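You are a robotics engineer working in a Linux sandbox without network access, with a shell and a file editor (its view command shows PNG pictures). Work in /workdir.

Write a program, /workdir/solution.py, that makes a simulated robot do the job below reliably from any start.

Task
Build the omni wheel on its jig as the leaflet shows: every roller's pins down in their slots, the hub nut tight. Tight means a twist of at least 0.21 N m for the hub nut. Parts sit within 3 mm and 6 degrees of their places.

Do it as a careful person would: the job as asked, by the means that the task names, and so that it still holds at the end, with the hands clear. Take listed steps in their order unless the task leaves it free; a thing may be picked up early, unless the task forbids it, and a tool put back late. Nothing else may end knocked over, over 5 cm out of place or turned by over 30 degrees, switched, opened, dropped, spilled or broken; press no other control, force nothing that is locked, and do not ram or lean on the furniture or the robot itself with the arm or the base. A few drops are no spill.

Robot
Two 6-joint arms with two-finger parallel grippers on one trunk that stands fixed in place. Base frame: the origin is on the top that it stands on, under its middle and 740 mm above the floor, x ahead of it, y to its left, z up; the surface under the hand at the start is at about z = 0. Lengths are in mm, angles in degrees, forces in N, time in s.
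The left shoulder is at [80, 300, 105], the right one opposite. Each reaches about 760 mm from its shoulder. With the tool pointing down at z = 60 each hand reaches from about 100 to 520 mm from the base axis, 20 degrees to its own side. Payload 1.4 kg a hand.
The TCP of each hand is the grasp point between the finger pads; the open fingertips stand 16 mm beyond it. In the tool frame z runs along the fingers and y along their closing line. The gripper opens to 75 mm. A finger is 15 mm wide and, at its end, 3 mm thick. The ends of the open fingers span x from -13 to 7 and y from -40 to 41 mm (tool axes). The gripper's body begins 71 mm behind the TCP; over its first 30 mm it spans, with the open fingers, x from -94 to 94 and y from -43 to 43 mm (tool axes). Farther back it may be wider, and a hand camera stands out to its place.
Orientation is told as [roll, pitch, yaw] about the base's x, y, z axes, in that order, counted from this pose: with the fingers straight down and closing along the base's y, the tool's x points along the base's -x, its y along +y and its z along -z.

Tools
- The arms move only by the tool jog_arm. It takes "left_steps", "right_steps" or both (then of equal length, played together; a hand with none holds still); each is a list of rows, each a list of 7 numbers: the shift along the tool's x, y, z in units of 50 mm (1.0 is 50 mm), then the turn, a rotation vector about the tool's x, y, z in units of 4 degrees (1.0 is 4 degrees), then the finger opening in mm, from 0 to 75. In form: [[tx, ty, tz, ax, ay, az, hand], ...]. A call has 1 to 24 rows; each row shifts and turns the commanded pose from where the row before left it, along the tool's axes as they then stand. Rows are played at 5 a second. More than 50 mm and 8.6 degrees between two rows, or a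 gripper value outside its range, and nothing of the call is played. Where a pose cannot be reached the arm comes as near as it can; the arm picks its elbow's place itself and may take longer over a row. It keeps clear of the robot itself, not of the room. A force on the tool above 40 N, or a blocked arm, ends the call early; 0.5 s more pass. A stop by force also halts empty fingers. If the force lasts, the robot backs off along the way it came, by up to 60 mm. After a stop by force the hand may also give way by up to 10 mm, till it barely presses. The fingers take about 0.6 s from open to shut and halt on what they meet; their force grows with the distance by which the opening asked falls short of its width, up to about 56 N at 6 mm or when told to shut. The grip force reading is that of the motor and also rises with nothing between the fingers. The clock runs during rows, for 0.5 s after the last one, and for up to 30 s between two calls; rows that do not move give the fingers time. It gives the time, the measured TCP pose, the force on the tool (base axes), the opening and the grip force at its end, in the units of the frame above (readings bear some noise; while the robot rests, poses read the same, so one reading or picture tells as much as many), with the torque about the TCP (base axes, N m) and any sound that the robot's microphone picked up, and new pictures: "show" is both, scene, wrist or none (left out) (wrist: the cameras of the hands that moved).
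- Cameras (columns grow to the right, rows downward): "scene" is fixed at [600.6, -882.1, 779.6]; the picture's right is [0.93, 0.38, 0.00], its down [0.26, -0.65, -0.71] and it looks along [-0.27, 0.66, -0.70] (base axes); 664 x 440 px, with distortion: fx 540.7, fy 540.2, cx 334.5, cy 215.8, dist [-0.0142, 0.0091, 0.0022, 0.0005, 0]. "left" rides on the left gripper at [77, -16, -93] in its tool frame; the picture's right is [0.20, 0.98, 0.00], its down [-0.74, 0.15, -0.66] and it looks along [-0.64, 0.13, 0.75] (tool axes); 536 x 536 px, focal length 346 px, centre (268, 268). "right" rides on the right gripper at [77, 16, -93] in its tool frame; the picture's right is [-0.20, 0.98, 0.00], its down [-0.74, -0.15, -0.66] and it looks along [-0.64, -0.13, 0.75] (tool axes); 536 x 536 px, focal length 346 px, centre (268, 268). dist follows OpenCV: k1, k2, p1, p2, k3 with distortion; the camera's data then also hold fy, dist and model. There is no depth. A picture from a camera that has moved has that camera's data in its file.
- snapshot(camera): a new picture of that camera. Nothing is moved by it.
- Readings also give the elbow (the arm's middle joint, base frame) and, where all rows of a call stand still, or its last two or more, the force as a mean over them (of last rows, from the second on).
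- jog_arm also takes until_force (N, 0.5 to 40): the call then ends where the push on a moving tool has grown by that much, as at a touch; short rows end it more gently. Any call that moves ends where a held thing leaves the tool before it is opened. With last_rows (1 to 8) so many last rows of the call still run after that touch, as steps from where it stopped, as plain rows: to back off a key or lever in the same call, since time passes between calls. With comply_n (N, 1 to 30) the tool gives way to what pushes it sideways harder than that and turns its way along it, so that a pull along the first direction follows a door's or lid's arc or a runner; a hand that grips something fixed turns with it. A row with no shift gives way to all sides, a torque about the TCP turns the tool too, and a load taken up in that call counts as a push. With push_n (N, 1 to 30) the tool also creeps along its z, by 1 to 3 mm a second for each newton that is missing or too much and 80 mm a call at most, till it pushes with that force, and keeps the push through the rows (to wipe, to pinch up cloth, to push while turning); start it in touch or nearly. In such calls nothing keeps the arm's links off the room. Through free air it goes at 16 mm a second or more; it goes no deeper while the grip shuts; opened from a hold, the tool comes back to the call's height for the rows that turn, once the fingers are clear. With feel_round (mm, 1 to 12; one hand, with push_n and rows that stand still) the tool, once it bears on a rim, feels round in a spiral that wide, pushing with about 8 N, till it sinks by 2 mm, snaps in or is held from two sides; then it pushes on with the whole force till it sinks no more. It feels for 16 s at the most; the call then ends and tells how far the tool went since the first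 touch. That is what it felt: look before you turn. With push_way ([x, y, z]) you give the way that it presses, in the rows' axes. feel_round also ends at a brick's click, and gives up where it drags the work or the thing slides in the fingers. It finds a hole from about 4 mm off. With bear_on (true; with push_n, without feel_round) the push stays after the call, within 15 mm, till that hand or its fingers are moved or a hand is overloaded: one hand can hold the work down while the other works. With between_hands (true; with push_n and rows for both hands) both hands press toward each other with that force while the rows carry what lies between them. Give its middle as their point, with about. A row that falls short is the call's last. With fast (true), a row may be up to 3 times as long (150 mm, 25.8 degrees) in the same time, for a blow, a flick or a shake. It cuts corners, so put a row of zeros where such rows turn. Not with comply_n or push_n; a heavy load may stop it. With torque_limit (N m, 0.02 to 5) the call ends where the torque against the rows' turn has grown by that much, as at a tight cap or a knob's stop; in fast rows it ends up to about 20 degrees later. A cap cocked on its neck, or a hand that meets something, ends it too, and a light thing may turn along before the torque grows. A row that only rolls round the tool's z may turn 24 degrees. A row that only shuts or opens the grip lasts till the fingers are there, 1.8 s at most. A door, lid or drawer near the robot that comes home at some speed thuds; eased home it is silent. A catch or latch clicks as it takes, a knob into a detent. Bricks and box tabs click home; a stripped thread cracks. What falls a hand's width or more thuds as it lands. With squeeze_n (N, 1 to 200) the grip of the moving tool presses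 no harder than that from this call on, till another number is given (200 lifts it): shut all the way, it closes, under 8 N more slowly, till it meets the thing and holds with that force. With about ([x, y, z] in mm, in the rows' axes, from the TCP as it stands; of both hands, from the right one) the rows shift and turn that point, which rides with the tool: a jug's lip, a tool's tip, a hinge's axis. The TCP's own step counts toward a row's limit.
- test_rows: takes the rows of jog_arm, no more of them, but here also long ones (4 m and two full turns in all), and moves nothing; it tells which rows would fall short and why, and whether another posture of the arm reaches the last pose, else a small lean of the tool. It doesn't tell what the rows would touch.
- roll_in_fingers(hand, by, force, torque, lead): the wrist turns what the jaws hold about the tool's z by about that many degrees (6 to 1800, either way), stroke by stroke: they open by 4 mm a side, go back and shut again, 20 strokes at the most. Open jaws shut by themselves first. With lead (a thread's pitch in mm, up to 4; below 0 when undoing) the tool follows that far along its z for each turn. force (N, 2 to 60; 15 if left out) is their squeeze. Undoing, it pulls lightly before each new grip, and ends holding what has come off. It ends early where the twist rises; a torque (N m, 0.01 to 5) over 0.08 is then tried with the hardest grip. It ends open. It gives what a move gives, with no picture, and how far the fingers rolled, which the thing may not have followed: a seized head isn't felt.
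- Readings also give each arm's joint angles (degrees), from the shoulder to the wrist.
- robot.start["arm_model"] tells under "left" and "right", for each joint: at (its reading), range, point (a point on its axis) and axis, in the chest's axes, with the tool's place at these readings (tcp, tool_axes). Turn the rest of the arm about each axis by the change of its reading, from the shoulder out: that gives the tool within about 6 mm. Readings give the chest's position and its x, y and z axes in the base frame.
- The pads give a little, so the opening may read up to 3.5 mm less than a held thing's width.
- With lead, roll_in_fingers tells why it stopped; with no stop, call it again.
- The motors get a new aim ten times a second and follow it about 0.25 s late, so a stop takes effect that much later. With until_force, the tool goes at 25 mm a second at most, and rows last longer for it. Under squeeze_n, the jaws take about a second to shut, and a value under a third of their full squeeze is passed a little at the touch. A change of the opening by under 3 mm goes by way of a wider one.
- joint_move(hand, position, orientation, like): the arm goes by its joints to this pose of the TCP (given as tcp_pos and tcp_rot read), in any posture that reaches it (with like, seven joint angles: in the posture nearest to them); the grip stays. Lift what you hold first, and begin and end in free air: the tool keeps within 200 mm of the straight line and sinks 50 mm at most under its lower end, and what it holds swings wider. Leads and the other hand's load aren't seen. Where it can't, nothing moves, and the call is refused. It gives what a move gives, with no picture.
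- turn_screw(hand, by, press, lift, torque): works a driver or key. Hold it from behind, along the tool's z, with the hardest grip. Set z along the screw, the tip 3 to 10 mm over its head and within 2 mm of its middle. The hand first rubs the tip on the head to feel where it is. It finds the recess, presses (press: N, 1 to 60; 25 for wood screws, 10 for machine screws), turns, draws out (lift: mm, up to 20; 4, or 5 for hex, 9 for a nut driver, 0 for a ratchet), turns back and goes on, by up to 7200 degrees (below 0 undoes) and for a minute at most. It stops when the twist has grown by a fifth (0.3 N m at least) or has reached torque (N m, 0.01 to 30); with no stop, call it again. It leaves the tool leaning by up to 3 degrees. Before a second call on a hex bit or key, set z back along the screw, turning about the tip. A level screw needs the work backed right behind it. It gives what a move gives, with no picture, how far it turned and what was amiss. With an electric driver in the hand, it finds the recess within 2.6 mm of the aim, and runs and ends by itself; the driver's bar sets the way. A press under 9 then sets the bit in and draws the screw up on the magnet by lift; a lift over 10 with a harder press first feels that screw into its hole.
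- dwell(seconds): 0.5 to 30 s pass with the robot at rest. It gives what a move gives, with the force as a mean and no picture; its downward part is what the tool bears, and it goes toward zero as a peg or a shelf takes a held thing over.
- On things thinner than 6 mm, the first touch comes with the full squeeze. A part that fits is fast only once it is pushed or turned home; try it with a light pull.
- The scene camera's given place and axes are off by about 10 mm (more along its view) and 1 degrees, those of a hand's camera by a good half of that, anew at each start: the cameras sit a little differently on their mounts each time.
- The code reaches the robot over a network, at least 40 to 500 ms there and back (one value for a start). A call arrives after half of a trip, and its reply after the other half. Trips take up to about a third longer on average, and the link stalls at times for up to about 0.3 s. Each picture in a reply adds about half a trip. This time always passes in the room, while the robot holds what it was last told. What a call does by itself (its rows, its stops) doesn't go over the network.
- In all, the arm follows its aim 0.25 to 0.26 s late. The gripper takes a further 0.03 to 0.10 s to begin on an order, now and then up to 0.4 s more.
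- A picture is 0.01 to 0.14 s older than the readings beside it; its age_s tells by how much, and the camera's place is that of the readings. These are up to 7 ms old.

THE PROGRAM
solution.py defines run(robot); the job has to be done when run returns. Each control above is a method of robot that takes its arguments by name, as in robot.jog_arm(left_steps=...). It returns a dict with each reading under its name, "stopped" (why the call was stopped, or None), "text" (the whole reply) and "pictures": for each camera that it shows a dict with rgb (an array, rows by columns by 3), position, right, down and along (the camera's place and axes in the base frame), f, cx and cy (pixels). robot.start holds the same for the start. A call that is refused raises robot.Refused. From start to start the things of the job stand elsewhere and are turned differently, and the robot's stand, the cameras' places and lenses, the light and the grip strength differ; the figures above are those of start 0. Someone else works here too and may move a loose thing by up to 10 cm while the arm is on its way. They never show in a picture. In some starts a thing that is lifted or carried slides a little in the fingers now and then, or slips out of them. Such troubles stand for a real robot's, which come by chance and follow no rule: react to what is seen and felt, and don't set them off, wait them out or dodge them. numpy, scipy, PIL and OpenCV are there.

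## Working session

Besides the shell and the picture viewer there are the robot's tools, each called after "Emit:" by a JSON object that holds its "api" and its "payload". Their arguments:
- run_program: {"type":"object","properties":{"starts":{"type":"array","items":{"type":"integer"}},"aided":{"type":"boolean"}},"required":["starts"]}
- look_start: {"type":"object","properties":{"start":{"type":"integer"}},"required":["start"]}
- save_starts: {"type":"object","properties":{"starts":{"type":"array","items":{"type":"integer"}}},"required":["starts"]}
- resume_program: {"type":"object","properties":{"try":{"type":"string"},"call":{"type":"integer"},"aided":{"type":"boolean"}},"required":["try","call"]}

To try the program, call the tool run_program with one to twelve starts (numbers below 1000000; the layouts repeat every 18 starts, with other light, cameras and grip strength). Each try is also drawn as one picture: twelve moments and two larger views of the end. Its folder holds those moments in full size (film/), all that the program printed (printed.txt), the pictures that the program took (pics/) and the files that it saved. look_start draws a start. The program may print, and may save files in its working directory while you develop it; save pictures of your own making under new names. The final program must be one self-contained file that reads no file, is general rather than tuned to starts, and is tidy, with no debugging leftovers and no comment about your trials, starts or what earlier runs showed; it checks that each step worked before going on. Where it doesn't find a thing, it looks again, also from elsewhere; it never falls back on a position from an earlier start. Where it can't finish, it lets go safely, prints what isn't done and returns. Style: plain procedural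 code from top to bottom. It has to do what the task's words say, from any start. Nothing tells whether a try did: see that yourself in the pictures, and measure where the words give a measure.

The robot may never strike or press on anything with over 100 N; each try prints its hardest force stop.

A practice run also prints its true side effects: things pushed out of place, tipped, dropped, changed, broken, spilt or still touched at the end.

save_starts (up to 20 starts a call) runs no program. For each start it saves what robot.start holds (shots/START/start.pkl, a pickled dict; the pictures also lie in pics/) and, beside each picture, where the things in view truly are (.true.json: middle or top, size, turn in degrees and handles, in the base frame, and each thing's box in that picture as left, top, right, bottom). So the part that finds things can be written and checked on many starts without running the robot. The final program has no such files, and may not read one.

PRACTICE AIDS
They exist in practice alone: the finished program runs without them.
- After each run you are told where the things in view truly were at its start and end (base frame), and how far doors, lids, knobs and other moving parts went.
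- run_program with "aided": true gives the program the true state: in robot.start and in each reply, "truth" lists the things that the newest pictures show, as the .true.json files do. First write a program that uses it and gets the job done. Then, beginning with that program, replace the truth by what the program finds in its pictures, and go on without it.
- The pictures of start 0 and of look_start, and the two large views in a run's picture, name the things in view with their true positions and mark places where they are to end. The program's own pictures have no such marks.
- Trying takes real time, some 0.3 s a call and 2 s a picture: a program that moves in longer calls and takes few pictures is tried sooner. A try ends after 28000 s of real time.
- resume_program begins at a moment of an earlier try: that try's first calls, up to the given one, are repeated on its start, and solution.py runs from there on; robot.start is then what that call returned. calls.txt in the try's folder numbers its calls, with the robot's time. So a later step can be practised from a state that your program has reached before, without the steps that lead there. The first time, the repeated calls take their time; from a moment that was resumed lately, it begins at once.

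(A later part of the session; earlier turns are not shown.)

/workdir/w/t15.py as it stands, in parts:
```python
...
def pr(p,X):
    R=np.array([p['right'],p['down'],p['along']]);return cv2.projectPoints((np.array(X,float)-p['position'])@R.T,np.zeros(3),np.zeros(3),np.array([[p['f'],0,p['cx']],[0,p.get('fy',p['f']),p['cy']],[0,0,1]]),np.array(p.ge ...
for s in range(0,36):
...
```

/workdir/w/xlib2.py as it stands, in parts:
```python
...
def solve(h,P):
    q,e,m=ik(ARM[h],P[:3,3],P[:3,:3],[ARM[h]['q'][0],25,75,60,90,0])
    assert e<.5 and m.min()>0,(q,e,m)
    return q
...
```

```bash
mkdir -p /workdir/src; cd /workdir/src; cat > a_base.py <<'E'
"""Builds the omni wheel: five rollers, middle plate, five rollers, cover plate, hub nut.

Lengths are in mm and angles in degrees. A pose is a 4x4 matrix, a posture six joint angles.
"""
import cv2
import numpy as np
from scipy.spatial.transform import Rotation

ARM = {}      # for each hand: posture, motor aims, calibration, what it holds
WORLD = {}    # where the things were last seen


# ---------------------------------------------------------------- poses

def turn(axis, degrees):
    """Rotation about x, y or z (0, 1, 2)."""
    angle = np.radians(degrees)
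    pose = np.zeros(np.shape(angle) + (4, 4)) + np.eye(4)
    i, j = (axis + 1) % 3, (axis + 2) % 3
    pose[..., i, i] = pose[..., j, j] = np.cos(angle)
    pose[..., j, i] = np.sin(angle)
    pose[..., i, j] = -np.sin(angle)
    return pose


def shift(x, y, z):
    pose = np.zeros(np.broadcast(x, y, z).shape + (4, 4)) + np.eye(4)
    pose[..., 0, 3], pose[..., 1, 3], pose[..., 2, 3] = x, y, z
    return pose


def inverse(pose):
    return np.linalg.inv(pose)


def carry(pose, points):
    """The points of a frame, seen from outside of it."""
    return points @ np.swapaxes(pose[..., :3, :3], -1, -2) + pose[..., None, :3, 3]


def to_step(pose):
    """A pose as shift and rotation vector."""
    return np.r_[pose[:3, 3], Rotation.from_matrix(pose[:3, :3]).as_rotvec(degrees=True)]


def from_step(step):
    pose = shift(*step[:3])
    pose[:3, :3] = Rotation.from_rotvec(step[3:], degrees=True).as_matrix()
    return pose


def heading(pose):
    return np.degrees(np.arctan2(pose[1, 0], pose[0, 0]))


def level(pose, z):
    """The pose laid flat at this height."""
    return shift(pose[0, 3], pose[1, 3], z) @ turn(2, heading(pose))


def lean(pose):
    return np.degrees(np.arccos(np.clip(pose[..., 2, 2], -1, 1)))


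def apart(a, b):
    """Level distance between two poses."""
    return np.linalg.norm((a - b)[..., :2, 3], axis=-1)


def grid(*values):
    """All combinations of the values, as flat arrays."""
    return [a.ravel().astype(float) for a in np.meshgrid(*values, indexing='ij')]


def unit(vectors):
    return vectors / np.maximum(np.linalg.norm(vectors, axis=-1, keepdims=True), 1e-9)


def ring(radius, count):
    angle = np.arange(count) * 2 * np.pi / count
    return radius * np.c_[np.cos(angle), np.sin(angle)]


def at_height(points, z):
    return np.c_[points, np.full(len(points), float(z))]


# ---------------------------------------------------------------- the parts

ROLLER_CIRCLE = 48.8      # from the shaft to a roller's axis
RIM = 58.6                # outer radius of the spoke plates
HUB_FACE = 55.0           # top of the hub's spokes above the bench
MIDDLE_FACE = 22.9        # top of the middle plate's spokes above its underside
COVER_TOP = 19.6
SHAFT_STEP = 95.0         # where the plain shaft ends and the thread begins
SHAFT_TOP = 116.0
NUT_RADIUS, NUT_HEIGHT = 15.0, 15.0
BARREL, BARREL_END, BARREL_HALF = 11.0, 8.6, 16.8
PIN_DEPTH = 3.0           # a seated roller's axis below the face with the slots
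IN_HOLDER = 16.0          # a roller's axis above the bench in its holder


def star(slots):
    """Outline of five spokes with their heads. The gaps for the rollers lie at 0, 72, ... degrees."""
    spoke = turn(2, 36)[:2, :2]
    half = [spoke @ [15.5, -3.85], spoke @ [47.9, -3.85], [41, 17.3]]
    if slots:
        half += [[45.9, 17.3], [45.9, 22.9], [51.7, 22.9], [51.7, 17.3]]
    half = np.array(half + [RIM * turn(2, a)[:2, 0] for a in (17.2, 26.6)])
    mirror = spoke @ np.diag([1, -1]) @ spoke.T
    one = np.vstack([[16, 0], half, RIM * spoke[:, 0], half[::-1] @ mirror])
    return np.vstack([one @ turn(2, 72 * k)[:2, :2].T for k in range(5)])


# Each shape is a stack of prisms: outline, from z, to z, and the edges that show
# (b: bottom, t: top, u: upright corners, s: the sides of a round one, h: rim of a hole).
SHAPES = {
    'hub': [(star(False), 41.15, 49.5, 'b'), (star(True), 49.5, HUB_FACE, 'tu'),
            (ring(6, 24), HUB_FACE, SHAFT_STEP, 's'), (ring(4, 24), SHAFT_STEP, SHAFT_TOP, '')],
    'middle': [(star(False) @ turn(2, 36)[:2, :2].T, 0, 8.5, 'btu'), (star(False), 8.5, 17.4, 'b'),
               (star(True), 17.4, MIDDLE_FACE, 'tu'), (ring(13, 48), MIDDLE_FACE, 31.3, 'ts'),
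               (ring(6.28, 24), 31.3, 31.3, 'h')],
    'cover': [(star(False), 0, 8.3, 'btu'), (ring(17.4, 48), 8.3, COVER_TOP, 'ts'),
              (ring(6.27, 24), COVER_TOP, COVER_TOP, 'h')],
    'nut': [(ring(NUT_RADIUS, 48), 4.0, NUT_HEIGHT, 'bts'), (ring(4.1, 24), NUT_HEIGHT, NUT_HEIGHT, 'h')],
}


# ---------------------------------------------------------------- the arms

HANDS = ('left', 'right')
BASE = {'left': (60, 300), 'right': (60, -300)}
LIMITS = {'left': np.array([[-173, -88, 20, -88, -88, -118], [148, 118, 175, 88, 88, 118]]),
          'right': np.array([[-148, -88, 20, -88, -88, -118], [173, 118, 175, 88, 88, 118]])}
DOWN = turn(1, 180)       # fingers down, closing along y
FINGERTIP = 16.0


def links(hand, posture):
    """Frames of the upper arm, the forearm, the wrist and the tool."""
    q = np.moveaxis(np.asarray(posture, float), -1, 0)
    upper = shift(*BASE[hand], 105) @ turn(2, q[0]) @ shift(20, 0, 0) @ turn(1, q[1])
    fore = upper @ shift(0, 0, 264) @ turn(1, q[2])
    wrist = fore @ shift(-60, 0, 245) @ turn(1, q[3])
    return upper, fore, wrist, wrist @ shift(0, 0, 74) @ turn(0, q[4]) @ turn(2, q[5]) @ shift(44, 0, 166.3)


def tool_at(hand, posture):
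    return links(hand, posture)[3]


def posture_for(hand, pose):
    """Joint angles, elbow up, that bring the tool to this pose; NaN where it is too far."""
    centre = (pose @ np.array([-44, 0, -166.3, 1]))[..., :3] - [*BASE[hand], 105]
    swing = np.arctan2(centre[..., 1], centre[..., 0])
    rest = turn(2, -np.degrees(swing)) @ pose
    pitch = np.arctan2(rest[..., 0, 2], rest[..., 2, 2]) % (2 * np.pi)
    out = np.hypot(centre[..., 0], centre[..., 1]) - 20 - 74 * np.sin(pitch)
    up = centre[..., 2] - 74 * np.cos(pitch)
    fore = np.hypot(60, 245)
    with np.errstate(invalid='ignore'):
        bend = np.arccos((out ** 2 + up ** 2 - 264 ** 2 - fore ** 2) / (2 * 264 * fore))
    shoulder = np.arctan2(out, up) - np.arctan2(fore * np.sin(bend), 264 + fore * np.cos(bend))
    elbow = bend + np.arctan2(60, 245)
    return np.degrees(np.stack([swing, shoulder, elbow, pitch - shoulder - elbow,
                                -np.arcsin(np.clip(rest[..., 1, 2], -1, 1)),
                                np.arctan2(rest[..., 1, 0], rest[..., 1, 1])], -1))


def slack(hand, posture):
    """Degrees left to the nearest joint limit; below zero where the arm cannot get there."""
    motors = posture - ARM[hand]['offset']
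    return np.nan_to_num(np.minimum(motors - LIMITS[hand][0], LIMITS[hand][1] - motors).min(-1), nan=-99)


def posture_now(hand):
    return ARM[hand]['motors'] + ARM[hand]['offset']


def tool_now(hand):
    return tool_at(hand, posture_now(hand))


def azimuth(hand, point):
    return np.degrees(np.arctan2(point[1] - BASE[hand][1], point[0] - BASE[hand][0]))


E
cat > b_space.py <<'E'
# ---------------------------------------------------------------- what is in the way

def solid(pose, half, is_round=False, pad=0.0):
    """A box, or a cylinder along z, with these half sizes and a padding."""
    return pose, np.array(half, float), is_round, pad


def post(pose, radius, z0, z1):
    return solid(pose @ shift(0, 0, (z0 + z1) / 2), (radius, radius, (z1 - z0) / 2), True)


def roller_solid(pose):
    return solid(pose @ turn(1, 90), (BARREL - 0.5, BARREL - 0.5, BARREL_HALF + 2), True)


def star_solids(pose, z0, z1):
    out = []
    for angle in range(36, 360, 72):
        spoke = pose @ turn(2, angle) @ shift(0, 0, (z0 + z1) / 2)
        out.append(solid(spoke @ shift(25, 0, 0), (25, 4, (z1 - z0) / 2)))
        out.append(solid(spoke @ shift(51, 0, 0), (7, 15, (z1 - z0) / 2)))
    return out


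def loose_solids(kind, pose):
    if kind == 'roller':
        return [roller_solid(pose)]
    if kind == 'nut':
        return [post(pose, NUT_RADIUS, 0, NUT_HEIGHT)]
    if kind == 'middle':
        return [post(pose, RIM, 0, MIDDLE_FACE), post(pose, 13, 0, 31.3)]
    return [post(pose, RIM, 0, 8.3), post(pose, 17.4, 0, COVER_TOP)]


def wheel_solids():
    wheel, stage = WORLD['wheel'], WORLD['stage']
    out = [post(wheel, 68, 0, 8), post(wheel, 27, 0, 41), post(wheel, 6, 0, SHAFT_STEP), post(wheel, 4, 0, SHAFT_TOP)]
    face = wheel @ shift(0, 0, HUB_FACE)
    if stage == 'hub':
        out += star_solids(face, -14, 0) + [post(face, 16, -14, 0)]
    else:
        out += [post(face, RIM + 1, -14, 8.5), post(face, 13, 0, 31.3)]
        out += star_solids(face @ turn(2, 36), 8.5, MIDDLE_FACE)
    if stage == 'cover':
        out += loose_solids('cover', face @ shift(0, 0, MIDDLE_FACE))
    return out + [roller_solid(wheel @ seat(layer, k)) for layer, k in WORLD['seated']]


def seat(layer, k):
    """Place of a roller on the wheel: x along its axis, y towards the shaft."""
    z = HUB_FACE - PIN_DEPTH + layer * MIDDLE_FACE
    return turn(2, 72 * k + 36 * layer) @ shift(ROLLER_CIRCLE, 0, z) @ turn(2, 90)


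def room_solids():
    """The camera mast, the arms' feet, the leaflet and the wall behind it."""
    out = [post(shift(8, 0, 0), 47, 0, 45), post(shift(10, 0, 0), 32, 0, 110),
           post(shift(13, 0, 98) @ turn(1, -18.9), 20, 0, 500), solid(shift(-115, 0, 630), (60, 75, 75))]
    for hand in HANDS:
        out += [post(shift(*BASE[hand], 0), 48, 0, 100), solid(shift(*BASE[hand], 8), (38, 102, 10))]
    leaflet = WORLD['leaflet']
    if leaflet is not None:
        out += [solid(leaflet @ shift(0, 0, 0) @ turn(0, -27) @ shift(0, 30, 150), (210, 30, 150), pad=12),
                solid(leaflet @ shift(0, 150, 130), (210, 45, 135), pad=12),
                solid(leaflet @ shift(0, 400, 400), (1500, 200, 600))]
    return out


def obstacles(hand, but=None):
    """All that this hand has to keep clear of, but for one loose thing."""
    out = room_solids()
    other = HANDS[hand == 'left']
    centres, radii = arm_spheres(other, posture_now(other))
    out += [solid(shift(*c), (0, 0, 0), pad=r + 10) for c, r in zip(centres, radii) if r > 15]
    out.append(solid(tool_now(other) @ shift(-42, 0, -42), (54, 60, 60), pad=10))
    if WORLD['wheel'] is not None:
        out += wheel_solids()
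    for cradle in WORLD['cradles']:
        out.append(solid(cradle @ shift(0, 0, 1.5), (26, 24, 1.5)))
        out += [solid(cradle @ shift(x, 0, 7), (2.5, 24, 7)) for x in (-20, 20)]
    for thing in WORLD['loose']:
        if thing is not but:
            out += loose_solids(thing['kind'], thing['pose'])
    return out


def arm_spheres(hand, posture):
    """Centres and radii of spheres that cover the arm and the gripper's body."""
    rim = [(x, y, -76, 6) for x in (-90, -65, -40, -15, 5) for y in (-40, 0, 40)]
    side = 16 if hand == 'right' else -16
    local = ([(0, 0, z, 42) for z in (100, 150, 200)],
             [(0, 0, 0, 50)] + [(-55, 0, z, 42) for z in (30, 80, 135, 190, 245)],
             [(0, 0, 60, 45), (-70, 0, 65, 42)],
             rim + [(-44, 0, -125, 42), (-80, 0, -100, 22), (-44, 28, -98, 20), (-44, -28, -98, 20),
                    (0, 0, -98, 20), (40, side / 2, -98, 12), (82, side, -99, 21)])
    centres = [carry(frame, np.array(part, float)[:, :3]) for frame, part in zip(links(hand, posture), local)]
    return np.concatenate(centres, -2), np.array([s[3] for part in local for s in part], float)


def finger_points(opening):
    """Points on the two fingers, in the tool's frame."""
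    z, across, outer, side = grid([16, 11, 5, -3, -12, -25, -40, -56], [0, 0.3, 0.65, 1], [0, 1], [-1, 1])
    thick = np.interp(z, [-57, -12, 16], [26, 7.5, 2.7]) * (1 - 0.6 * across)
    far = -5.5 - 0.89 * np.maximum(14 - z, 0)
    return np.c_[7 + across * (far - 7), side * (opening / 2 + outer * thick), z]


def load_points(hand):
    """Points on what the hand holds, in the tool's frame."""
    held = ARM[hand]['held']
    if held is None:
        return np.zeros((0, 3))
    if held['kind'] == 'roller':
        points = np.vstack([at_height(ring(10, 6), z) for z in (-20, 0, 20)])[:, ::-1]
    elif held['kind'] == 'nut':
        points = at_height(ring(NUT_RADIUS, 8), 0)
    else:
        points = np.vstack([at_height(ring(r, n), 0) for r, n in ((RIM, 24), (40, 16), (20, 8))])
    return carry(held['pose'], points)


def distances(centres, radii, solids):
    """For each set of spheres its distance from the bench and from each solid, up to 60 mm."""
    out = np.full((len(centres), len(solids) + 1), 60.0)
    out[:, 0] = np.minimum((centres[..., 2] - radii).min(1), 60)
    low, high = (centres - radii[:, None]).min(1), (centres + radii[:, None]).max(1)
    for j, (pose, half, is_round, pad) in enumerate(solids):
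        size = np.abs(pose[:3, :3]) @ half + pad + 30
        near = ((low < pose[:3, 3] + size) & (high > pose[:3, 3] - size)).all(1)
        if near.any():
            local = np.abs((centres[near] - pose[:3, 3]) @ pose[:3, :3])
            if is_round:
                local[..., 0], local[..., 1] = np.hypot(local[..., 0], local[..., 1]), 0
            beyond = local - half
            signed = np.linalg.norm(np.maximum(beyond, 0), axis=-1) + np.minimum(beyond.max(-1), 0)
            out[near, j + 1] = np.minimum((signed - radii).min(1) - pad, 60)
    return out


def gaps(hand, postures, opening, solids, loaded=False):
    """Distances of the arm, and of the fingers with their load, from the bench and each solid."""
    points = np.vstack([finger_points(opening), load_points(hand)]) if loaded else finger_points(opening)
    fingers = distances(carry(tool_at(hand, postures), points), np.zeros(len(points)), solids)
    return distances(*arm_spheres(hand, postures), solids), fingers


def way_is_free(hand, corners, opening, solids, margin):
    """Whether a path keeps the margin; at its ends it may be as close as it has to be."""
    path = np.vstack([np.linspace(a, b, int(np.abs(b - a).max() / 2.5) + 2) for a, b in zip(corners, corners[1:])])
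    gap = np.hstack(gaps(hand, path, opening, solids, loaded=True))
    run = np.r_[0, np.cumsum(np.linalg.norm(np.diff(tool_at(hand, path)[:, :3, 3], axis=0), axis=1))][:, None]
    needed = np.minimum(gap[0] + np.clip(0.2 * run - 3, -1.5, 99), gap[-1] + np.clip(0.2 * (run[-1] - run) - 3, -1.5, 99))
    return (gap >= np.minimum(needed, margin)).all()


def raised(hand, posture, height):
    """The posture with the shoulder drawn back until the tool is this high."""
    ladder = posture - np.outer(np.arange(0, 50, 1.5), [0, 1, 0, 0, 0, 0])
    return ladder[np.argmax(np.minimum(tool_at(hand, ladder)[:, 2, 3], height))]


def find_way(hand, goal, opening):
    """Corners of a free path from the present posture to the goal, or None."""
    start, solids = posture_now(hand), obstacles(hand)
    ways = [[start, goal]]
    for height in (110, 160, 200, 250):
        a, b = raised(hand, start, height), raised(hand, goal, height)
        ways += [[start, a, b, goal], [start, a, goal], [start, b, goal]]
    a, b = raised(hand, start, 190), raised(hand, goal, 190)
    for shoulder, elbow, wrist in ((-20, 115, 70), (-35, 125, 75), (-20, 90, 60), (-10, 60, 60), (-45, 100, 70)):
        for roll in (goal[5], start[5], 0, 90, -90):
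            folded = [np.array([q[0], shoulder, elbow, wrist, 0, roll]) for q in (start, goal)]
            ways += [[start, a, *folded, b, goal], [start, *folded, b, goal], [start, a, *folded, goal]]
    ways.sort(key=lambda way: (np.abs(np.diff(way, axis=0)) * [1, 1.3, 1, 1, 1, 0.6]).max(1).sum())
    for margin in (24, 14):
        for way in ways:
            if way_is_free(hand, way, opening, solids, margin):
                return way[1:]
    return None


E
```

```text
(no output)
```

```bash
cd /workdir/src; cat > c_see.py <<'E'
# ---------------------------------------------------------------- pictures

def colour_gain(picture):
    """Gains that give the bench top its usual blue in this camera's pictures."""
    rgb = picture['rgb'].astype(np.float32)
    blue = (rgb[..., 2] - rgb[..., 0]) / (rgb.sum(2) + 30)
    return np.float32([78, 100, 125]) / np.median(rgb[blue > 0.6 * np.percentile(blue, 92)], 0)


def camera_pose(picture):
    pose = shift(*picture['position'])
    pose[:3, :3] = Rotation.from_matrix(np.c_[picture['right'], picture['down'], picture['along']]).as_matrix()
    return pose


def make_view(picture, gain, pose, hand=None):
    """A picture with its camera and with maps of the colours that matter, each from 0 to 1."""
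    rgb = cv2.GaussianBlur(picture['rgb'].astype(np.float32) * gain, (0, 0), 0.6)
    red, green, blue = cv2.split(rgb)
    total = red + green + blue + 15
    bench = np.clip(((blue - red) / total - 0.04) / 0.06, 0, 1)
    orange = np.clip(((red - green) / total - 0.12) / 0.1, 0, 1) * (red - green > 1.25 * (green - blue))
    brass = np.clip(((green - blue) / total - 0.08) / 0.08, 0, 1) * (red - green < 1.25 * (green - blue)) * (red > green)
    return {'pose': pose, 'hand': hand, 'size': np.array(red.shape[::-1]),
            'focal': np.array([picture['f'], picture.get('fy', picture['f'])]),
            'middle': np.array([picture['cx'], picture['cy']]) - 0.5, 'dist': picture.get('dist', np.zeros(5)),
            'tones': 255 * (rgb / 255) ** 0.7, 'warmth': red - blue, 'bench': bench, 'orange': orange, 'brass': brass,
            'dark': np.clip((185 - total) / 60, 0, 1) * (1 - brass),
            'light': np.clip((total - 270) / 100, 0, 1) * (1 - bench) * (1 - orange),
            'fingers': np.zeros(red.shape, np.uint8)}


def project(view, points):
    """Pixels of points in the base frame; far outside for those that the camera does not face."""
    local = (points - view['pose'][:3, 3]) @ view['pose'][:3, :3]
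    x, y = np.moveaxis(local[..., :2] / np.maximum(local[..., 2:], 1), -1, 0)
    k1, k2, p1, p2, k3 = view['dist']
    r2 = np.minimum(x * x + y * y, 1.5)
    radial = 1 + r2 * (k1 + r2 * (k2 + r2 * k3))
    bent = np.stack([x * radial + 2 * p1 * x * y + p2 * (r2 + 2 * x * x),
                     y * radial + 2 * p2 * x * y + p1 * (r2 + 2 * y * y)], -1)
    return np.where(local[..., 2:] > 5, np.clip(bent * view['focal'] + view['middle'], -3000, 3000), -3000)


def ray_to(view, pixel, z):
    """The point at this height that a pixel shows."""
    (fx, fy), (cx, cy) = view['focal'], view['middle']
    flat = cv2.undistortPoints(np.array([[pixel]], float), np.array([[fx, 0, cx], [0, fy, cy], [0, 0, 1]]),
                               np.array(view['dist'], float))[0, 0]
    ray, eye = view['pose'][:3, :3] @ [*flat, 1], view['pose'][:3, 3]
    return eye + ray * (z - eye[2]) / min(ray[2], -1e-3)


def sample(image, pixels, outside=0.0):
    pixels = np.atleast_3d(pixels) if pixels.ndim == 3 else pixels[None]
    return cv2.remap(image, np.float32(pixels), None, cv2.INTER_LINEAR, borderValue=outside)


def in_sight(view, points, border=4):
    """Which points lie in the picture and not behind the fingers of its hand."""
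    pixels = project(view, points)
    inside = ((pixels > border) & (pixels < view['size'] - 1 - border)).all(-1)
    if view['hand'] and len(points):
        in_front = carry(inverse(view['tool']), points)[:, 0] > 8.5
        inside &= in_front | (sample(view['fingers'], pixels)[0] == 0)
    return inside


def sight_is_clear(view, points, solids):
    """Which points the camera can see past these solids."""
    eye = view['pose'][:3, 3]
    rays = points[:, None] + unit(eye - points)[:, None] * np.arange(0, 900, 15.0)[:, None]
    reach = np.linalg.norm(eye - points, axis=1).min()
    rays = rays[:, :max(int(reach / 15) - 2, 1)]
    return distances(rays, np.zeros(rays.shape[1]), solids)[:, 1:].min(1) > 4


# ---------------------------------------------------------------- fitting outlines

def edge_offsets(image, pixels, normals, span):
    """How far along each normal the nearest strong edge lies, and where there is one.

    In a picture of one channel only edges count at which it falls along the normal.
    """
    steps = np.arange(-span - 1, span + 1.01, 0.5)
    along = normals[:, ::-1] * [-1, 1]
    profile = sum(cv2.remap(image, np.float32((pixels + k * along)[:, None] + normals[:, None] * steps[:, None]),
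                            None, cv2.INTER_CUBIC, borderMode=cv2.BORDER_REPLICATE) for k in (-1, 0, 1)) / 3
    change = profile[:, :-2] - profile[:, 2:]
    slope = np.linalg.norm(change, axis=2) if image.ndim == 3 else np.maximum(change, 0)
    peak = (slope[:, 1:-1] >= slope[:, 2:]) & (slope[:, 1:-1] > slope[:, :-2])
    best = np.argmax(peak * np.sqrt(slope[:, 1:-1]) * np.exp(-(steps[2:-2] / span) ** 2), 1)
    rows = np.arange(len(pixels))
    a, b, c = (slope[rows, best + k] for k in range(3))
    return steps[2:-2][best] + 0.25 * (a - c) / np.minimum(a - 2 * b + c, -1e-6), peak[rows, best] & (b > 5)


def drawn(view, pose, outline):
    """The outline's points that can be seen: in its own frame, as pixels, and their normals in the picture."""
    points, tangents = outline(pose)
    seen = in_sight(view, carry(pose, points))
    points, tangents = points[seen], tangents[seen]
    pixels = project(view, carry(pose, points))
    along = project(view, carry(pose, points + 0.2 * tangents)) - pixels
    return points, pixels, unit(along[:, ::-1] * [1, -1])


def fit(view, image, outline, guess, sigma, spans, start=None):
    """Moves a pose till its outline lies on the picture's edges.

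    sigma tells how far it may stray from the guess (mm, degrees). Returns the pose and the
    share of the outline that found its edge.
    """
    pose, share = guess if start is None else start, 0.0
    for span in spans:
        points, pixels, normals = drawn(view, pose, outline)
        if len(points) < 12:
            return pose, 0.0
        offsets, found = edge_offsets(image, pixels, normals, span)
        targets, scale = pixels + normals * offsets[:, None], max(0.35, span / 5)
        for _ in range(4):
            trials = np.array([pose] + [pose @ from_step(0.05 * e) for e in np.eye(6)])
            misses = ((project(view, carry(trials, points)) - targets) * normals).sum(-1)
            miss, jacobian = misses[0], (misses[1:] - misses[0]) / 0.05
            weight = found / (scale ** 2 + miss ** 2) * min(1, 60 / len(points))
            pull = to_step(inverse(guess) @ pose) / np.square(sigma)
            pose = pose @ from_step(-np.linalg.solve((jacobian * weight) @ jacobian.T + np.diag(1 / np.square(sigma)),
                                                     (jacobian * weight) @ miss + pull))
        share = np.mean(found & (np.abs(miss) < 0.9))
    return pose, share


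def slide(view, outline, pose, reach, yaws=(0,)):
    """Shifts a pose across the picture, by up to so many pixels, to where most edges run its way."""
    dx, dy = (cv2.Sobel(view['tones'], -1, *order) / 8 for order in ((1, 0), (0, 1)))
    maps = np.array([cv2.GaussianBlur(np.minimum(np.linalg.norm(dx * np.cos(a) + dy * np.sin(a), axis=2), 10), (0, 0), 1.5)
                     for a in np.arange(6, dtype=np.float32) * np.pi / 6])
    maps = np.pad(maps - maps.mean(0), ((0, 0), (reach, reach), (reach, reach)))
    eye, best = view['pose'][:3, 3], (-np.inf, pose)
    for yaw, farther in zip(*grid(yaws, (-0.03, 0, 0.03) if reach > 12 else (0,))):
        trial = shift(*farther * (pose[:3, 3] - eye)) @ pose @ turn(2, yaw)
        points, pixels, normals = drawn(view, trial, outline)
        if len(points) < 12:
            continue
        kinds = np.round(np.arctan2(normals[:, 1], normals[:, 0]) / np.pi * 6).astype(int) % 6
        marks = list(zip(kinds, np.round(pixels).astype(int)))[::len(points) // 250 + 1]
        score = sum(maps[k, y:y + 2 * reach + 1, x:x + 2 * reach + 1] for k, (x, y) in marks) / len(marks)
        if score.max() > best[0]:
            move = np.array(np.unravel_index(score.argmax(), score.shape))[::-1] - reach
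            depth = (carry(trial, points).mean(0) - eye) @ view['pose'][:3, 2]
            best = score.max(), shift(*view['pose'][:3, :2] @ (move * depth / view['focal'])) @ trial
    return best[1]


def shape_edges(kind):
    """Points and tangents along the fixed edges of a shape, and a bitmap of each of its prisms."""
    if kind not in WORLD['edges']:
        lines, bitmaps = [], []
        for corners, z0, z1, shown in SHAPES[kind]:
            after = np.roll(corners, -1, 0)
            sharp = np.maximum(np.hypot(*corners.T), np.hypot(*after.T)) > (20 if 'u' in shown or len(corners) > 48 else 0)
            for letters, z in (('b', z0), ('th', z1)):
                if set(letters) & set(shown):
                    lines += list(zip(at_height(corners[sharp], z), at_height(after[sharp], z)))
            if 'u' in shown:
                bend = (unit(after - corners) * unit(corners - np.roll(corners, 1, 0))).sum(1) < 0.8
                lines += list(zip(at_height(corners[bend & sharp], z0), at_height(corners[bend & sharp], z1)))
            bitmap = cv2.fillPoly(np.zeros((640, 640), np.uint8), [np.int32(corners * 5 + 320.5)], 1)
            bitmaps.append((cv2.erode(bitmap, np.ones((3, 3), np.uint8)), z0, z1))
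        points = [np.linspace(a, b, int(np.linalg.norm(b - a) / 1.8) + 3)[1:-1] for a, b in lines]
        tangents = [np.tile(unit(b - a), (len(p), 1)) for (a, b), p in zip(lines, points)]
        WORLD['edges'][kind] = np.vstack(points), np.vstack(tangents), bitmaps
    return WORLD['edges'][kind]


def unhidden(kind, points, eye):
    """Which points the eye sees past the shape; all in the shape's frame."""
    seen, rays = np.ones(len(points), bool), eye - points
    for bitmap, z0, z1 in shape_edges(kind)[2]:
        if z1 > z0:
            part = (np.linspace(z0 + 0.15, z1 - 0.15, int(min(z1 - z0, 12)) + 3)[:, None] - points[:, 2]) / rays[:, 2]
            cell = np.clip((points[:, :2] + part[..., None] * rays[:, :2]) * 5 + 320.5, 0, 639).astype(int)
            seen &= ~((part > 0.001) & (bitmap[cell[..., 1], cell[..., 0]] > 0)).any(0)
    return seen


def shape_outline(view, kind, screens=()):
    """Gives for a pose the edges of a plate or the nut that neither it, rollers nor the screens hide."""
    covered = cv2.dilate(view['orange'], np.ones((7, 7), np.uint8))

    def outline(pose):
        eye = (inverse(pose) @ view['pose'])[:3, 3]
        points, tangents, _ = shape_edges(kind)
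        for corners, z0, z1, shown in SHAPES[kind]:
            if 's' in shown:
                radius = corners[0, 0]
                angle, side, z = np.arctan2(eye[1], eye[0]), *grid((-1, 1), np.arange(z0 + 1.5, z1 - 1, 1.5))
                angle = angle + side * np.arccos(min(radius / np.hypot(*eye[:2]), 1))
                points = np.vstack([points, np.c_[radius * np.cos(angle), radius * np.sin(angle), z]])
                tangents = np.vstack([tangents, np.tile([0, 0, 1], (len(z), 1))])
        seen = unhidden(kind, points, eye)
        if kind != 'nut':
            seen &= sample(covered, project(view, carry(pose, points)))[0] < 0.5
        for other, place in screens:
            seen &= unhidden(other, carry(inverse(place) @ pose, points), (inverse(place) @ view['pose'])[:3, 3])
        return points[seen], tangents[seen]
    return outline


def roller_outline(view, bare=False):
    """Gives for a pose the outline of a roller's barrel; of a bare one also the underside of its near end."""
    def outline(pose):
        eye = (inverse(pose) @ view['pose'])[:3, 3]
        x = np.linspace(1.5 - BARREL_HALF, BARREL_HALF - 1.5, 22)
        slope = -2 * (BARREL - BARREL_END) * x / BARREL_HALF ** 2
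        radius, facing = BARREL + slope * x / 2, np.arctan2(eye[2], eye[1])
        width = np.arccos(np.clip((radius + slope * (eye[0] - x)) / np.hypot(*eye[1:]), -1, 1))
        curves = [np.c_[x, radius * np.cos(facing + s * width), radius * np.sin(facing + s * width)] for s in (-1, 1)]
        for end in (-BARREL_HALF, BARREL_HALF):
            near = end * (eye[0] - 2 * end) > 0
            arc = facing + np.linspace(-1, 1, 12) + np.pi * (near and bare)
            curves.append(np.c_[np.full(12, end), BARREL_END * np.cos(arc), BARREL_END * np.sin(arc)])
        points, tangents = np.vstack(curves), np.vstack([np.gradient(c, axis=0) for c in curves])
        outward = np.sign((np.cross(tangents, eye - points) * points).sum(1))
        return points, -unit(tangents) * outward[:, None]
    return outline


# ---------------------------------------------------------------- the hand cameras

FINGER_EDGES = np.array([[[7.1, 2.7, 16], [7.2, 7.5, -11.7]], [[7.2, 7.5, -11.7], [7.4, 26.3, -57.3]],
                         [[-5.6, -0.3, 13.9], [-51.2, 2.3, -37.4]]])


def find_eye(view, tool, opening):
    """Where the hand's camera really sits in the tool's frame, from the fingers in its picture."""
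    ends = np.vstack([(FINGER_EDGES + [0, opening / 2, 0]) * [1, side, 1] for side in (-1, 1)])
    eye = inverse(tool) @ view['pose']
    points = carry(inverse(eye), np.vstack([np.linspace(a, b, 26)[3:-3] for a, b in ends]))
    tangents = np.repeat(unit(ends[:, 1] - ends[:, 0]), 20, 0) @ eye[:3, :3]
    dx, dy = (cv2.Sobel(view['tones'], -1, *order) / 8 for order in ((1, 0), (0, 1)))
    strength = cv2.GaussianBlur(np.minimum(np.sqrt((dx ** 2 + dy ** 2).sum(2)), 14), (0, 0), 2)
    steps = np.arange(-15, 15.1, 1.25)
    trials = view['pose'] @ shift(*grid(steps, steps, steps))
    score = sample(strength, project(view, carry(trials, points))).mean(1)
    fits = [fit(view, view['tones'], lambda _: (points, tangents), view['pose'], [6, 6, 6, 0.4, 0.4, 0.4],
                (6, 4, 2, 2), trials[k]) for k in np.argsort(-score)[:16:4]]
    pose, share = max(fits, key=lambda f: f[1])
    return eye @ inverse(pose) @ view['pose'], share


def hand_view(picture, hand):
    """The view of a hand's camera, placed by the arm's posture, with its gripper masked."""
    arm, tool = ARM[hand], tool_now(hand)
    view = make_view(picture, arm['gain'], tool @ arm['eye'], hand)
    view['tool'] = tool
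    tip = [[7.3, -0.5, 17], [7.3, 3, 17], [-6, -0.5, 15], [-6, 3, 15]]
    knee = [[7.3, -0.5, -12], [7.3, 7.8, -12], [-29, -0.5, -12], [-29, 7.8, -12]]
    root = [[7.3, -0.5, -62], [7.3, 29, -62], [-72, 2, -62], [-72, 29, -62]]
    hulls = [(np.array(part) + [0, arm['opening'] / 2, 0]) * [1, side, 1] for part in (tip + knee, knee + root) for side in (-1, 1)]
    hulls.append(np.stack(grid((-96, 12), (-60, 60), (-63, -90)), 1))
    for hull in hulls:
        cv2.fillConvexPoly(view['fingers'], cv2.convexHull(np.int32(project(view, carry(tool, hull)))), 1)
    view['fingers'] = cv2.dilate(view['fingers'], np.ones((5, 5), np.uint8))
    return view


# ---------------------------------------------------------------- searching the bench

def match(view, centre, reach, step, marks, yaws):
    """Best places for a pattern of marks (map, height, points, weight) near a centre: (score, pose)."""
    pad = int(max(np.hypot(*mark[2].T).max() for mark in marks) / step) + 2
    count = int(reach / step)
    x, y = np.meshgrid(*(c + np.arange(-count - pad, count + pad + 1) * step for c in centre[:2]))
    score = np.zeros((len(yaws), 2 * count + 1, 2 * count + 1), np.float32)
    for name, z, points, weight in marks:
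        signed = (2 * view[name] - 1) * (view['fingers'] == 0)
        top = sample(np.float32(signed), project(view, np.dstack([x, y, np.full(x.shape, z)])))
        for k, yaw in enumerate(yaws):
            cells = np.round(points @ turn(2, yaw)[:2, :2].T / step).astype(int) + pad
            kernel = np.zeros((2 * pad + 1, 2 * pad + 1), np.float32)
            np.add.at(kernel, (cells[:, 1], cells[:, 0]), weight / len(points))
            score[k] += cv2.matchTemplate(top, kernel, cv2.TM_CCORR)
    best, found = score.max(0) / sum(abs(mark[3]) for mark in marks), []
    for _ in range(5):
        row, column = np.unravel_index(best.argmax(), best.shape)
        place = shift(x[row + pad, column + pad], y[row + pad, column + pad], 0)
        found.append((best.max(), place @ turn(2, yaws[score[:, row, column].argmax()])))
        cv2.circle(best, (int(column), int(row)), int(50 / step), -1, -1)
    return found


def plate_marks(kind):
    points = np.stack(grid(np.arange(-66, 67, 2), np.arange(-66, 67, 2)), 1)
    depth = np.array([cv2.pointPolygonTest(np.float32(star(False)), (x, y), True) for x, y in points])
    spokes, between = points[depth > 1], points[(depth < -4) & (np.hypot(*points.T) < 62)]
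    if kind == 'hub':
        return [('dark', 52, spokes, 1), ('dark', 50, between, -0.7), ('bench', 8, ring(45, 40), -0.7),
                ('bench', 0, ring(88, 40), 0.3)]
    if kind == 'cover':
        return [('dark', 6, spokes, 1), ('bench', 4, between, 1)]
    return [('light', 20, spokes, 1), ('light', 8, spokes @ turn(2, 36)[:2, :2], 0.5), ('bench', 10, ring(76, 40), 1)]


def on_bench(view, poses, z):
    """Which of these places are in reach, in front of the wall and not hidden by the robot or the leaflet."""
    points = at_height(np.array([pose[:2, 3] for pose in poses]), z)
    solids = room_solids()
    for hand in HANDS:
        if hand != view['hand']:
            solids += [solid(shift(*c), (0, 0, 0), pad=r + 6) for c, r in zip(*arm_spheres(hand, posture_now(hand)))]
            solids.append(solid(tool_now(hand) @ shift(-25, 0, -30), (35, 50, 45)))
    near = np.min([np.linalg.norm(points[:, :2] - BASE[hand], axis=1) for hand in HANDS], 0) < 860
    return near & sight_is_clear(view, points, solids)


def find_plates(view, kind, centre, reach):
    """Likely places of the hub or a plate, the best first."""
    step = 2.0 if view['hand'] else 3.0
    found = match(view, centre, reach, step, plate_marks(kind), np.arange(0, 72, 6))
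    free = on_bench(view, [pose for _, pose in found], 50 if kind == 'hub' else 12)
    return [(score, pose) for (score, pose), ok in zip(found, free) if ok and score > 0.3]


def find_blobs(view, kind):
    """Places of orange or brass patches of about a roller's or the nut's size, and whether each is whole."""
    colour, z, area = (view['orange'], IN_HOLDER, 700) if kind == 'roller' else (view['brass'], 10, 800)
    mask = cv2.morphologyEx(np.uint8(colour > 0.5), cv2.MORPH_CLOSE, np.ones((3, 3) if view['hand'] else (1, 1), np.uint8))
    _, _, stats, centres = cv2.connectedComponentsWithStats(mask, connectivity=4)
    found = []
    for pixels, centre in zip(stats[1:, cv2.CC_STAT_AREA], centres[1:]):
        point = ray_to(view, centre, z)
        depth = (point - view['pose'][:3, 3]) @ view['pose'][:3, 2]
        size = pixels * (depth / view['focal'][0]) ** 2 / area
        if pixels > 10 and 0.22 < size < (6 if kind == 'roller' else 2) and depth < 2500:
            found.append((size, shift(*point)))
    free = on_bench(view, [pose for _, pose in found], z) if found else []
    return [entry for entry, ok in zip(found, free) if ok]


def find_leaflet(view):
    """Pose of the leaflet: the middle of its front edge, y pointing to the wall."""
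    blur = 2 * int(view['focal'][0] / 100) + 1
    view['print'] = np.clip(cv2.blur(view['orange'], (blur, blur)) * 5, 0, 1)
    view['paper'] = cv2.dilate(view['light'], np.ones((3, 3), np.uint8))
    row = np.linspace(-195, 195, 27)

    def line(x, z):
        return np.c_[x, np.full(len(x), z * 0.51)]

    marks = [('bench', 0, line(row, -50), 2), ('paper', 12, line(row, 12), 1), ('paper', 120, line(row, 120), 1),
             ('paper', 240, line(row, 240), 1), ('bench', 40, line(row, 40), -1),
             ('print', 55, line([-150, -50, 50, 150], 55), 1), ('print', 165, line([-50, 150], 165), 0.5),
             ('paper', 60, line([-198, 198], 60), 0.7), ('paper', 60, line([-232, 232], 60), -0.7)]
    return match(view, (350, 0), 650, 8.0, marks, np.arange(0, 360, 3))[0]


E
cd /workdir; cat > w/dev.py <<'E'
import glob,pickle,json,numpy as np,cv2,sys,time
np.set_printoptions(suppress=True,linewidth=170,precision=2)
def load(upto='z'):
    g={'__name__':'sol'}
    for f in sorted(glob.glob('/workdir/src/*.py')):
        if f.split('/')[-1][0]<=upto: exec(compile(open(f).read(),f,'exec'),g)
    return g
def start(s): return pickle.load(open(f'/workdir/shots/{s}/start.pkl','rb'))
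def truth(s):
    out={}
    for k in (s%18,s%18+18):
      for f in glob.glob(f'/workdir/shots/{k}/pics/*.true.json'):
        for t in json.load(open(f))['things']: out[(t['name'],round(t['centre'][0]/4),round(t['centre'][1]/4))]=t
    return list(out.values())
def mont(ims,cols,path='/workdir/w/a.png'):
    h=max(i.shape[0] for i in ims);w=max(i.shape[1] for i in ims);M=np.zeros(((len(ims)+cols-1)//cols*h,cols*w,3),np.uint8)
    for k,i in enumerate(ims): M[k//cols*h:k//cols*h+i.shape[0],k%cols*w:k%cols*w+i.shape[1]]=i
    cv2.imwrite(path,M)
E
cat > w/t16.py <<'E'
from dev import *
globals().update(load('c'))
ims=[]
for s in range(36):
    st=start(s);WORLD.update(leaflet=None,edges={})
    o=f'{s:2d}'
    for h in HANDS:
        tool=shift(*st[h+'_tcp_pos']);tool[:3,:3]=Rotation.from_euler('xyz',st[h+'_tcp_rot'],degrees=True).as_matrix();tool=tool@DOWN
        ARM[h]=dict(offset=np.zeros(6),motors=posture_for(h,tool),held=None,opening=st[h+'_opening'])
        p=st['pictures'][h];v=make_view(p,colour_gain(p),camera_pose(p));t=time.time();eye,sh=find_eye(v,tool,st[h+'_opening']);o+=f' {sh:.2f}'
    p=st['pictures']['scene'];v=make_view(p,colour_gain(p),camera_pose(p));t=time.time()
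    sc,L=find_leaflet(v);WORLD['leaflet']=L;T=truth(s)
    tl=[x for x in T if x['name']=='leaflet']
    o+=f' leaf {sc:.2f} '
    if tl:
        E=inverse(shift(*tl[0]['centre'][:2],0)@turn(2,tl[0]['yaw'])@shift(0,-96.5,0))@L;o+=f'{E[:2,3].round()} {heading(E):.0f}'
    else: o+=f'? {L[:2,3]} {heading(L):.0f}'
    for kind,name in(('hub','wheel hub'),('middle','middle spoke plate'),('cover','cover plate')):
        f=find_plates(v,kind,(380,0),600);c=[x for x in T if x['name']==name][0]['centre']
        o+=f' {kind[:3]} '+','.join(f'{a:.2f}@{np.hypot(*(b[:2,3]-c[:2])):.0f}' for a,b in f[:2])
    c=[x for x in T if x['name']=='hub nut'][0]['centre'];o+=' nut '+','.join(f'{a:.2f}@{np.hypot(*(b[:2,3]-c[:2])):.0f}' for a,b in find_blobs(v,'nut'))
    R=np.array([x['centre'][:2] for x in T if x['name']=='roller']);d=[np.linalg.norm(R-b[:2,3],axis=1).min() for a,b in find_blobs(v,'roller')]
    print(o,'rol',len(d),round(max(d+[0])),f'{time.time()-t:.1f}s')
E
cd w; python3 t16.py
```

```text
 0 0.98 0.98 leaf 0.61 ? [574.   0.] -39 hub 0.39@214 mid 0.41@603,0.39@524 cov 0.83@33 nut 1.19@1241,1.21@1210,1.29@1160,0.75@31 rol 10 37 1.4s
 1 0.97 0.95 leaf 0.54 [-475. -622.] 177 hub 0.77@17,0.48@165 mid 0.88@15 cov 0.89@17,0.35@191 nut 1.23@1423,1.64@1336,0.39@228,0.58@16 rol 23 548 1.4s
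 2 0.97 0.98 leaf 0.83 ? [502.  32.] -135 hub  mid 0.39@582,0.39@691 cov 0.60@19 nut 0.57@18 rol 10 14 1.3s
 3 1.00 0.97 leaf 0.83 [10. 12.] -1 hub 0.84@12 mid 0.44@622,0.39@578 cov 0.69@10 nut  rol 8 17 1.3s
 4 0.96 0.92 leaf 0.75 [-7. 18.] -1 hub 0.74@3 mid 0.42@593,0.39@503 cov 0.46@8 nut 0.80@9 rol 6 8 1.3s
 5 0.99 0.96 leaf 0.57 [11. 11.] 2 hub 0.74@8 mid 0.88@16,0.49@564 cov 0.77@11 nut 0.81@11 rol 10 14 1.3s
 6 0.99 0.95 leaf 0.80 ? [526.   0.] -45 hub  mid 0.89@30,0.43@621 cov 0.37@792,0.34@797 nut 0.94@19 rol 9 29 1.3s
 7 0.98 0.98 leaf 0.83 [21. -6.] 2 hub 0.75@22 mid 0.87@19,0.49@736 cov 0.40@14 nut 0.91@14 rol 9 21 1.4s
 8 0.98 1.00 leaf 0.77 ? [590. -40.] -42 hub 0.50@30 mid 0.88@29,0.39@494 cov 0.38@622 nut 0.67@29 rol 7 34 1.3s
 9 0.98 0.97 leaf 0.85 ? [526. -64.] -48 hub  mid 0.59@13 cov  nut 0.35@12 rol 2 6 1.3s
10 0.98 0.95 leaf 0.81 [-25.   2.] -2 hub  mid 0.49@494,0.40@511 cov 0.57@28 nut 0.66@27 rol 8 19 1.3s
11 0.99 0.98 leaf 0.83 ? [582.   0.] -45 hub 0.61@12 mid 0.91@12,0.48@672 cov 0.34@770 nut 0.68@13 rol 8 14 1.3s
12 0.96 0.98 leaf 0.46 ? [742.  48.] 63 hub 0.45@321 mid  cov 0.83@28,0.31@25 nut 0.55@29 rol 4 32 1.3s
13 0.98 0.98 leaf 0.78 [25. 27.] 0 hub 0.73@21,0.39@203 mid 0.89@25,0.38@595 cov 0.76@22 nut 0.78@21 rol 10 25 1.3s
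14 0.97 0.98 leaf 0.75 ? [ 566. -136.] -45 hub 0.48@7 mid 0.92@10,0.48@539 cov 0.54@9 nut 0.84@12 rol 10 12 1.4s
15 0.78 0.98 leaf 0.59 [ 2. 14.] 3 hub 0.67@12 mid 0.86@21,0.49@651 cov 0.67@14 nut 0.44@1432,0.76@16 rol 10 16 1.4s
16 0.98 0.99 leaf 0.83 ? [590. -24.] -45 hub 0.62@13 mid 0.93@9,0.39@551 cov  nut 0.63@14 rol 7 12 1.4s
17 0.98 0.97 leaf 0.81 ? [478. -32.] -141 hub 0.73@27,0.37@26 mid 0.48@673,0.44@707 cov 0.55@28,0.44@372 nut 0.66@28 rol 10 28 1.3s
18 0.97 0.97 leaf 0.54 ? [-210. -136.] 132 hub 0.42@177 mid  cov 0.86@12,0.33@60 nut 0.42@522,0.52@308,0.67@10 rol 26 754 1.4s
19 0.98 0.94 leaf 0.53 [29. 10.] 3 hub 0.82@9,0.50@183 mid 0.43@20,0.39@490 cov 0.91@9,0.36@51 nut 0.67@8 rol 9 15 1.3s
20 0.96 0.97 leaf 0.83 ? [526.  24.] -135 hub  mid 0.39@550,0.39@675 cov 0.68@11 nut 0.64@15 rol 10 13 1.4s
21 1.00 0.97 leaf 0.56 [-48.  30.] -1 hub  mid 0.47@817 cov  nut 0.73@15 rol 1 16 1.4s
22 0.95 0.94 leaf 0.81 [-2.  0.] -4 hub  mid 0.48@479,0.43@476 cov 0.62@12 nut 0.63@19 rol 9 18 1.3s
23 1.00 0.98 leaf 0.53 [ 1. -4.] -4 hub 0.54@18 mid 0.94@19,0.49@450 cov 0.64@17 nut 0.81@19 rol 10 19 1.3s
24 0.97 0.97 leaf 0.80 ? [526.  24.] -42 hub  mid 0.86@45 cov  nut 0.93@42 rol 9 49 1.3s
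25 0.98 0.98 leaf 0.82 [-2.  6.] 2 hub 0.80@6 mid 0.86@14,0.48@713 cov 0.47@10 nut 0.90@7 rol 8 10 1.3s
26 0.98 0.94 leaf 0.78 ? [590. -32.] -42 hub  mid 0.91@30,0.39@511 cov 0.39@640 nut 0.70@28 rol 8 34 1.4s
27 0.98 0.95 leaf 0.75 ? [510. -64.] -45 hub 0.70@8 mid 0.88@14,0.40@491 cov 0.41@727,0.38@712 nut 0.81@5 rol 8 19 1.4s
28 1.00 0.96 leaf 0.81 [ 2. 21.] -2 hub 0.66@9 mid 0.48@462,0.40@474 cov 0.58@9,0.33@337 nut 0.64@8 rol 6 15 1.4s
29 0.97 0.92 leaf 0.84 ? [566.   0.] -42 hub 0.59@7 mid 0.90@9,0.46@687 cov  nut 0.62@9 rol 10 8 1.3s
30 0.94 0.99 leaf 0.59 ? [486. 104.] -51 hub 0.44@314 mid 0.39@609,0.39@518 cov 0.76@9 nut 0.76@10 rol 9 14 1.3s
31 0.98 0.97 leaf 0.84 [ -1. -28.] -3 hub 0.63@28 mid 0.91@26,0.46@592 cov  nut 0.81@24 rol 8 26 1.3s
32 0.98 0.98 leaf 0.82 ? [ 566. -136.] -51 hub 0.57@8 mid 0.87@14 cov 0.62@9 nut  rol 10 17 1.3s
33 0.94 0.98 leaf 0.61 [ 36. -17.] 3 hub 0.70@31 mid 0.87@29,0.48@690 cov 0.72@30 nut 1.25@1422,0.74@24 rol 10 27 1.3s
34 0.98 0.98 leaf 0.64 ? [638. -16.] -39 hub 0.51@234 mid 0.39@583,0.38@514 cov 0.94@17,0.36@47 nut 0.76@22 rol 10 14 1.3s
35 0.98 0.97 leaf 0.81 ? [470.   8.] -141 hub 0.77@25 mid 0.48@653,0.44@691 cov 0.44@19 nut 0.65@19 rol 10 25 1.3s
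```

```bash
cd /workdir/w; cat > t17.py <<'E'
from dev import *
globals().update(load('c'))
ims=[]
for s in (3,7,13,25,22,21,19,5,33):
    st=start(s);p=st['pictures']['scene'];v=make_view(p,colour_gain(p),camera_pose(p));tl=[x for x in truth(s) if x['name']=='leaflet'][0]
    L=shift(*tl['centre'][:2],0)@turn(2,tl['yaw'])@shift(0,-96.5,0)
    x,z=np.meshgrid(np.arange(-260,260,1.),np.arange(310,-50,-1.));P=carry(L,np.c_[x.ravel(),z.ravel()*.51,z.ravel()]).reshape(*x.shape,3)
    ims.append(sample(p['rgb'][...,::-1].copy(),project(v,P)))
mont(ims,3)
E
python3 t17.py
```

```text
(no output)
```

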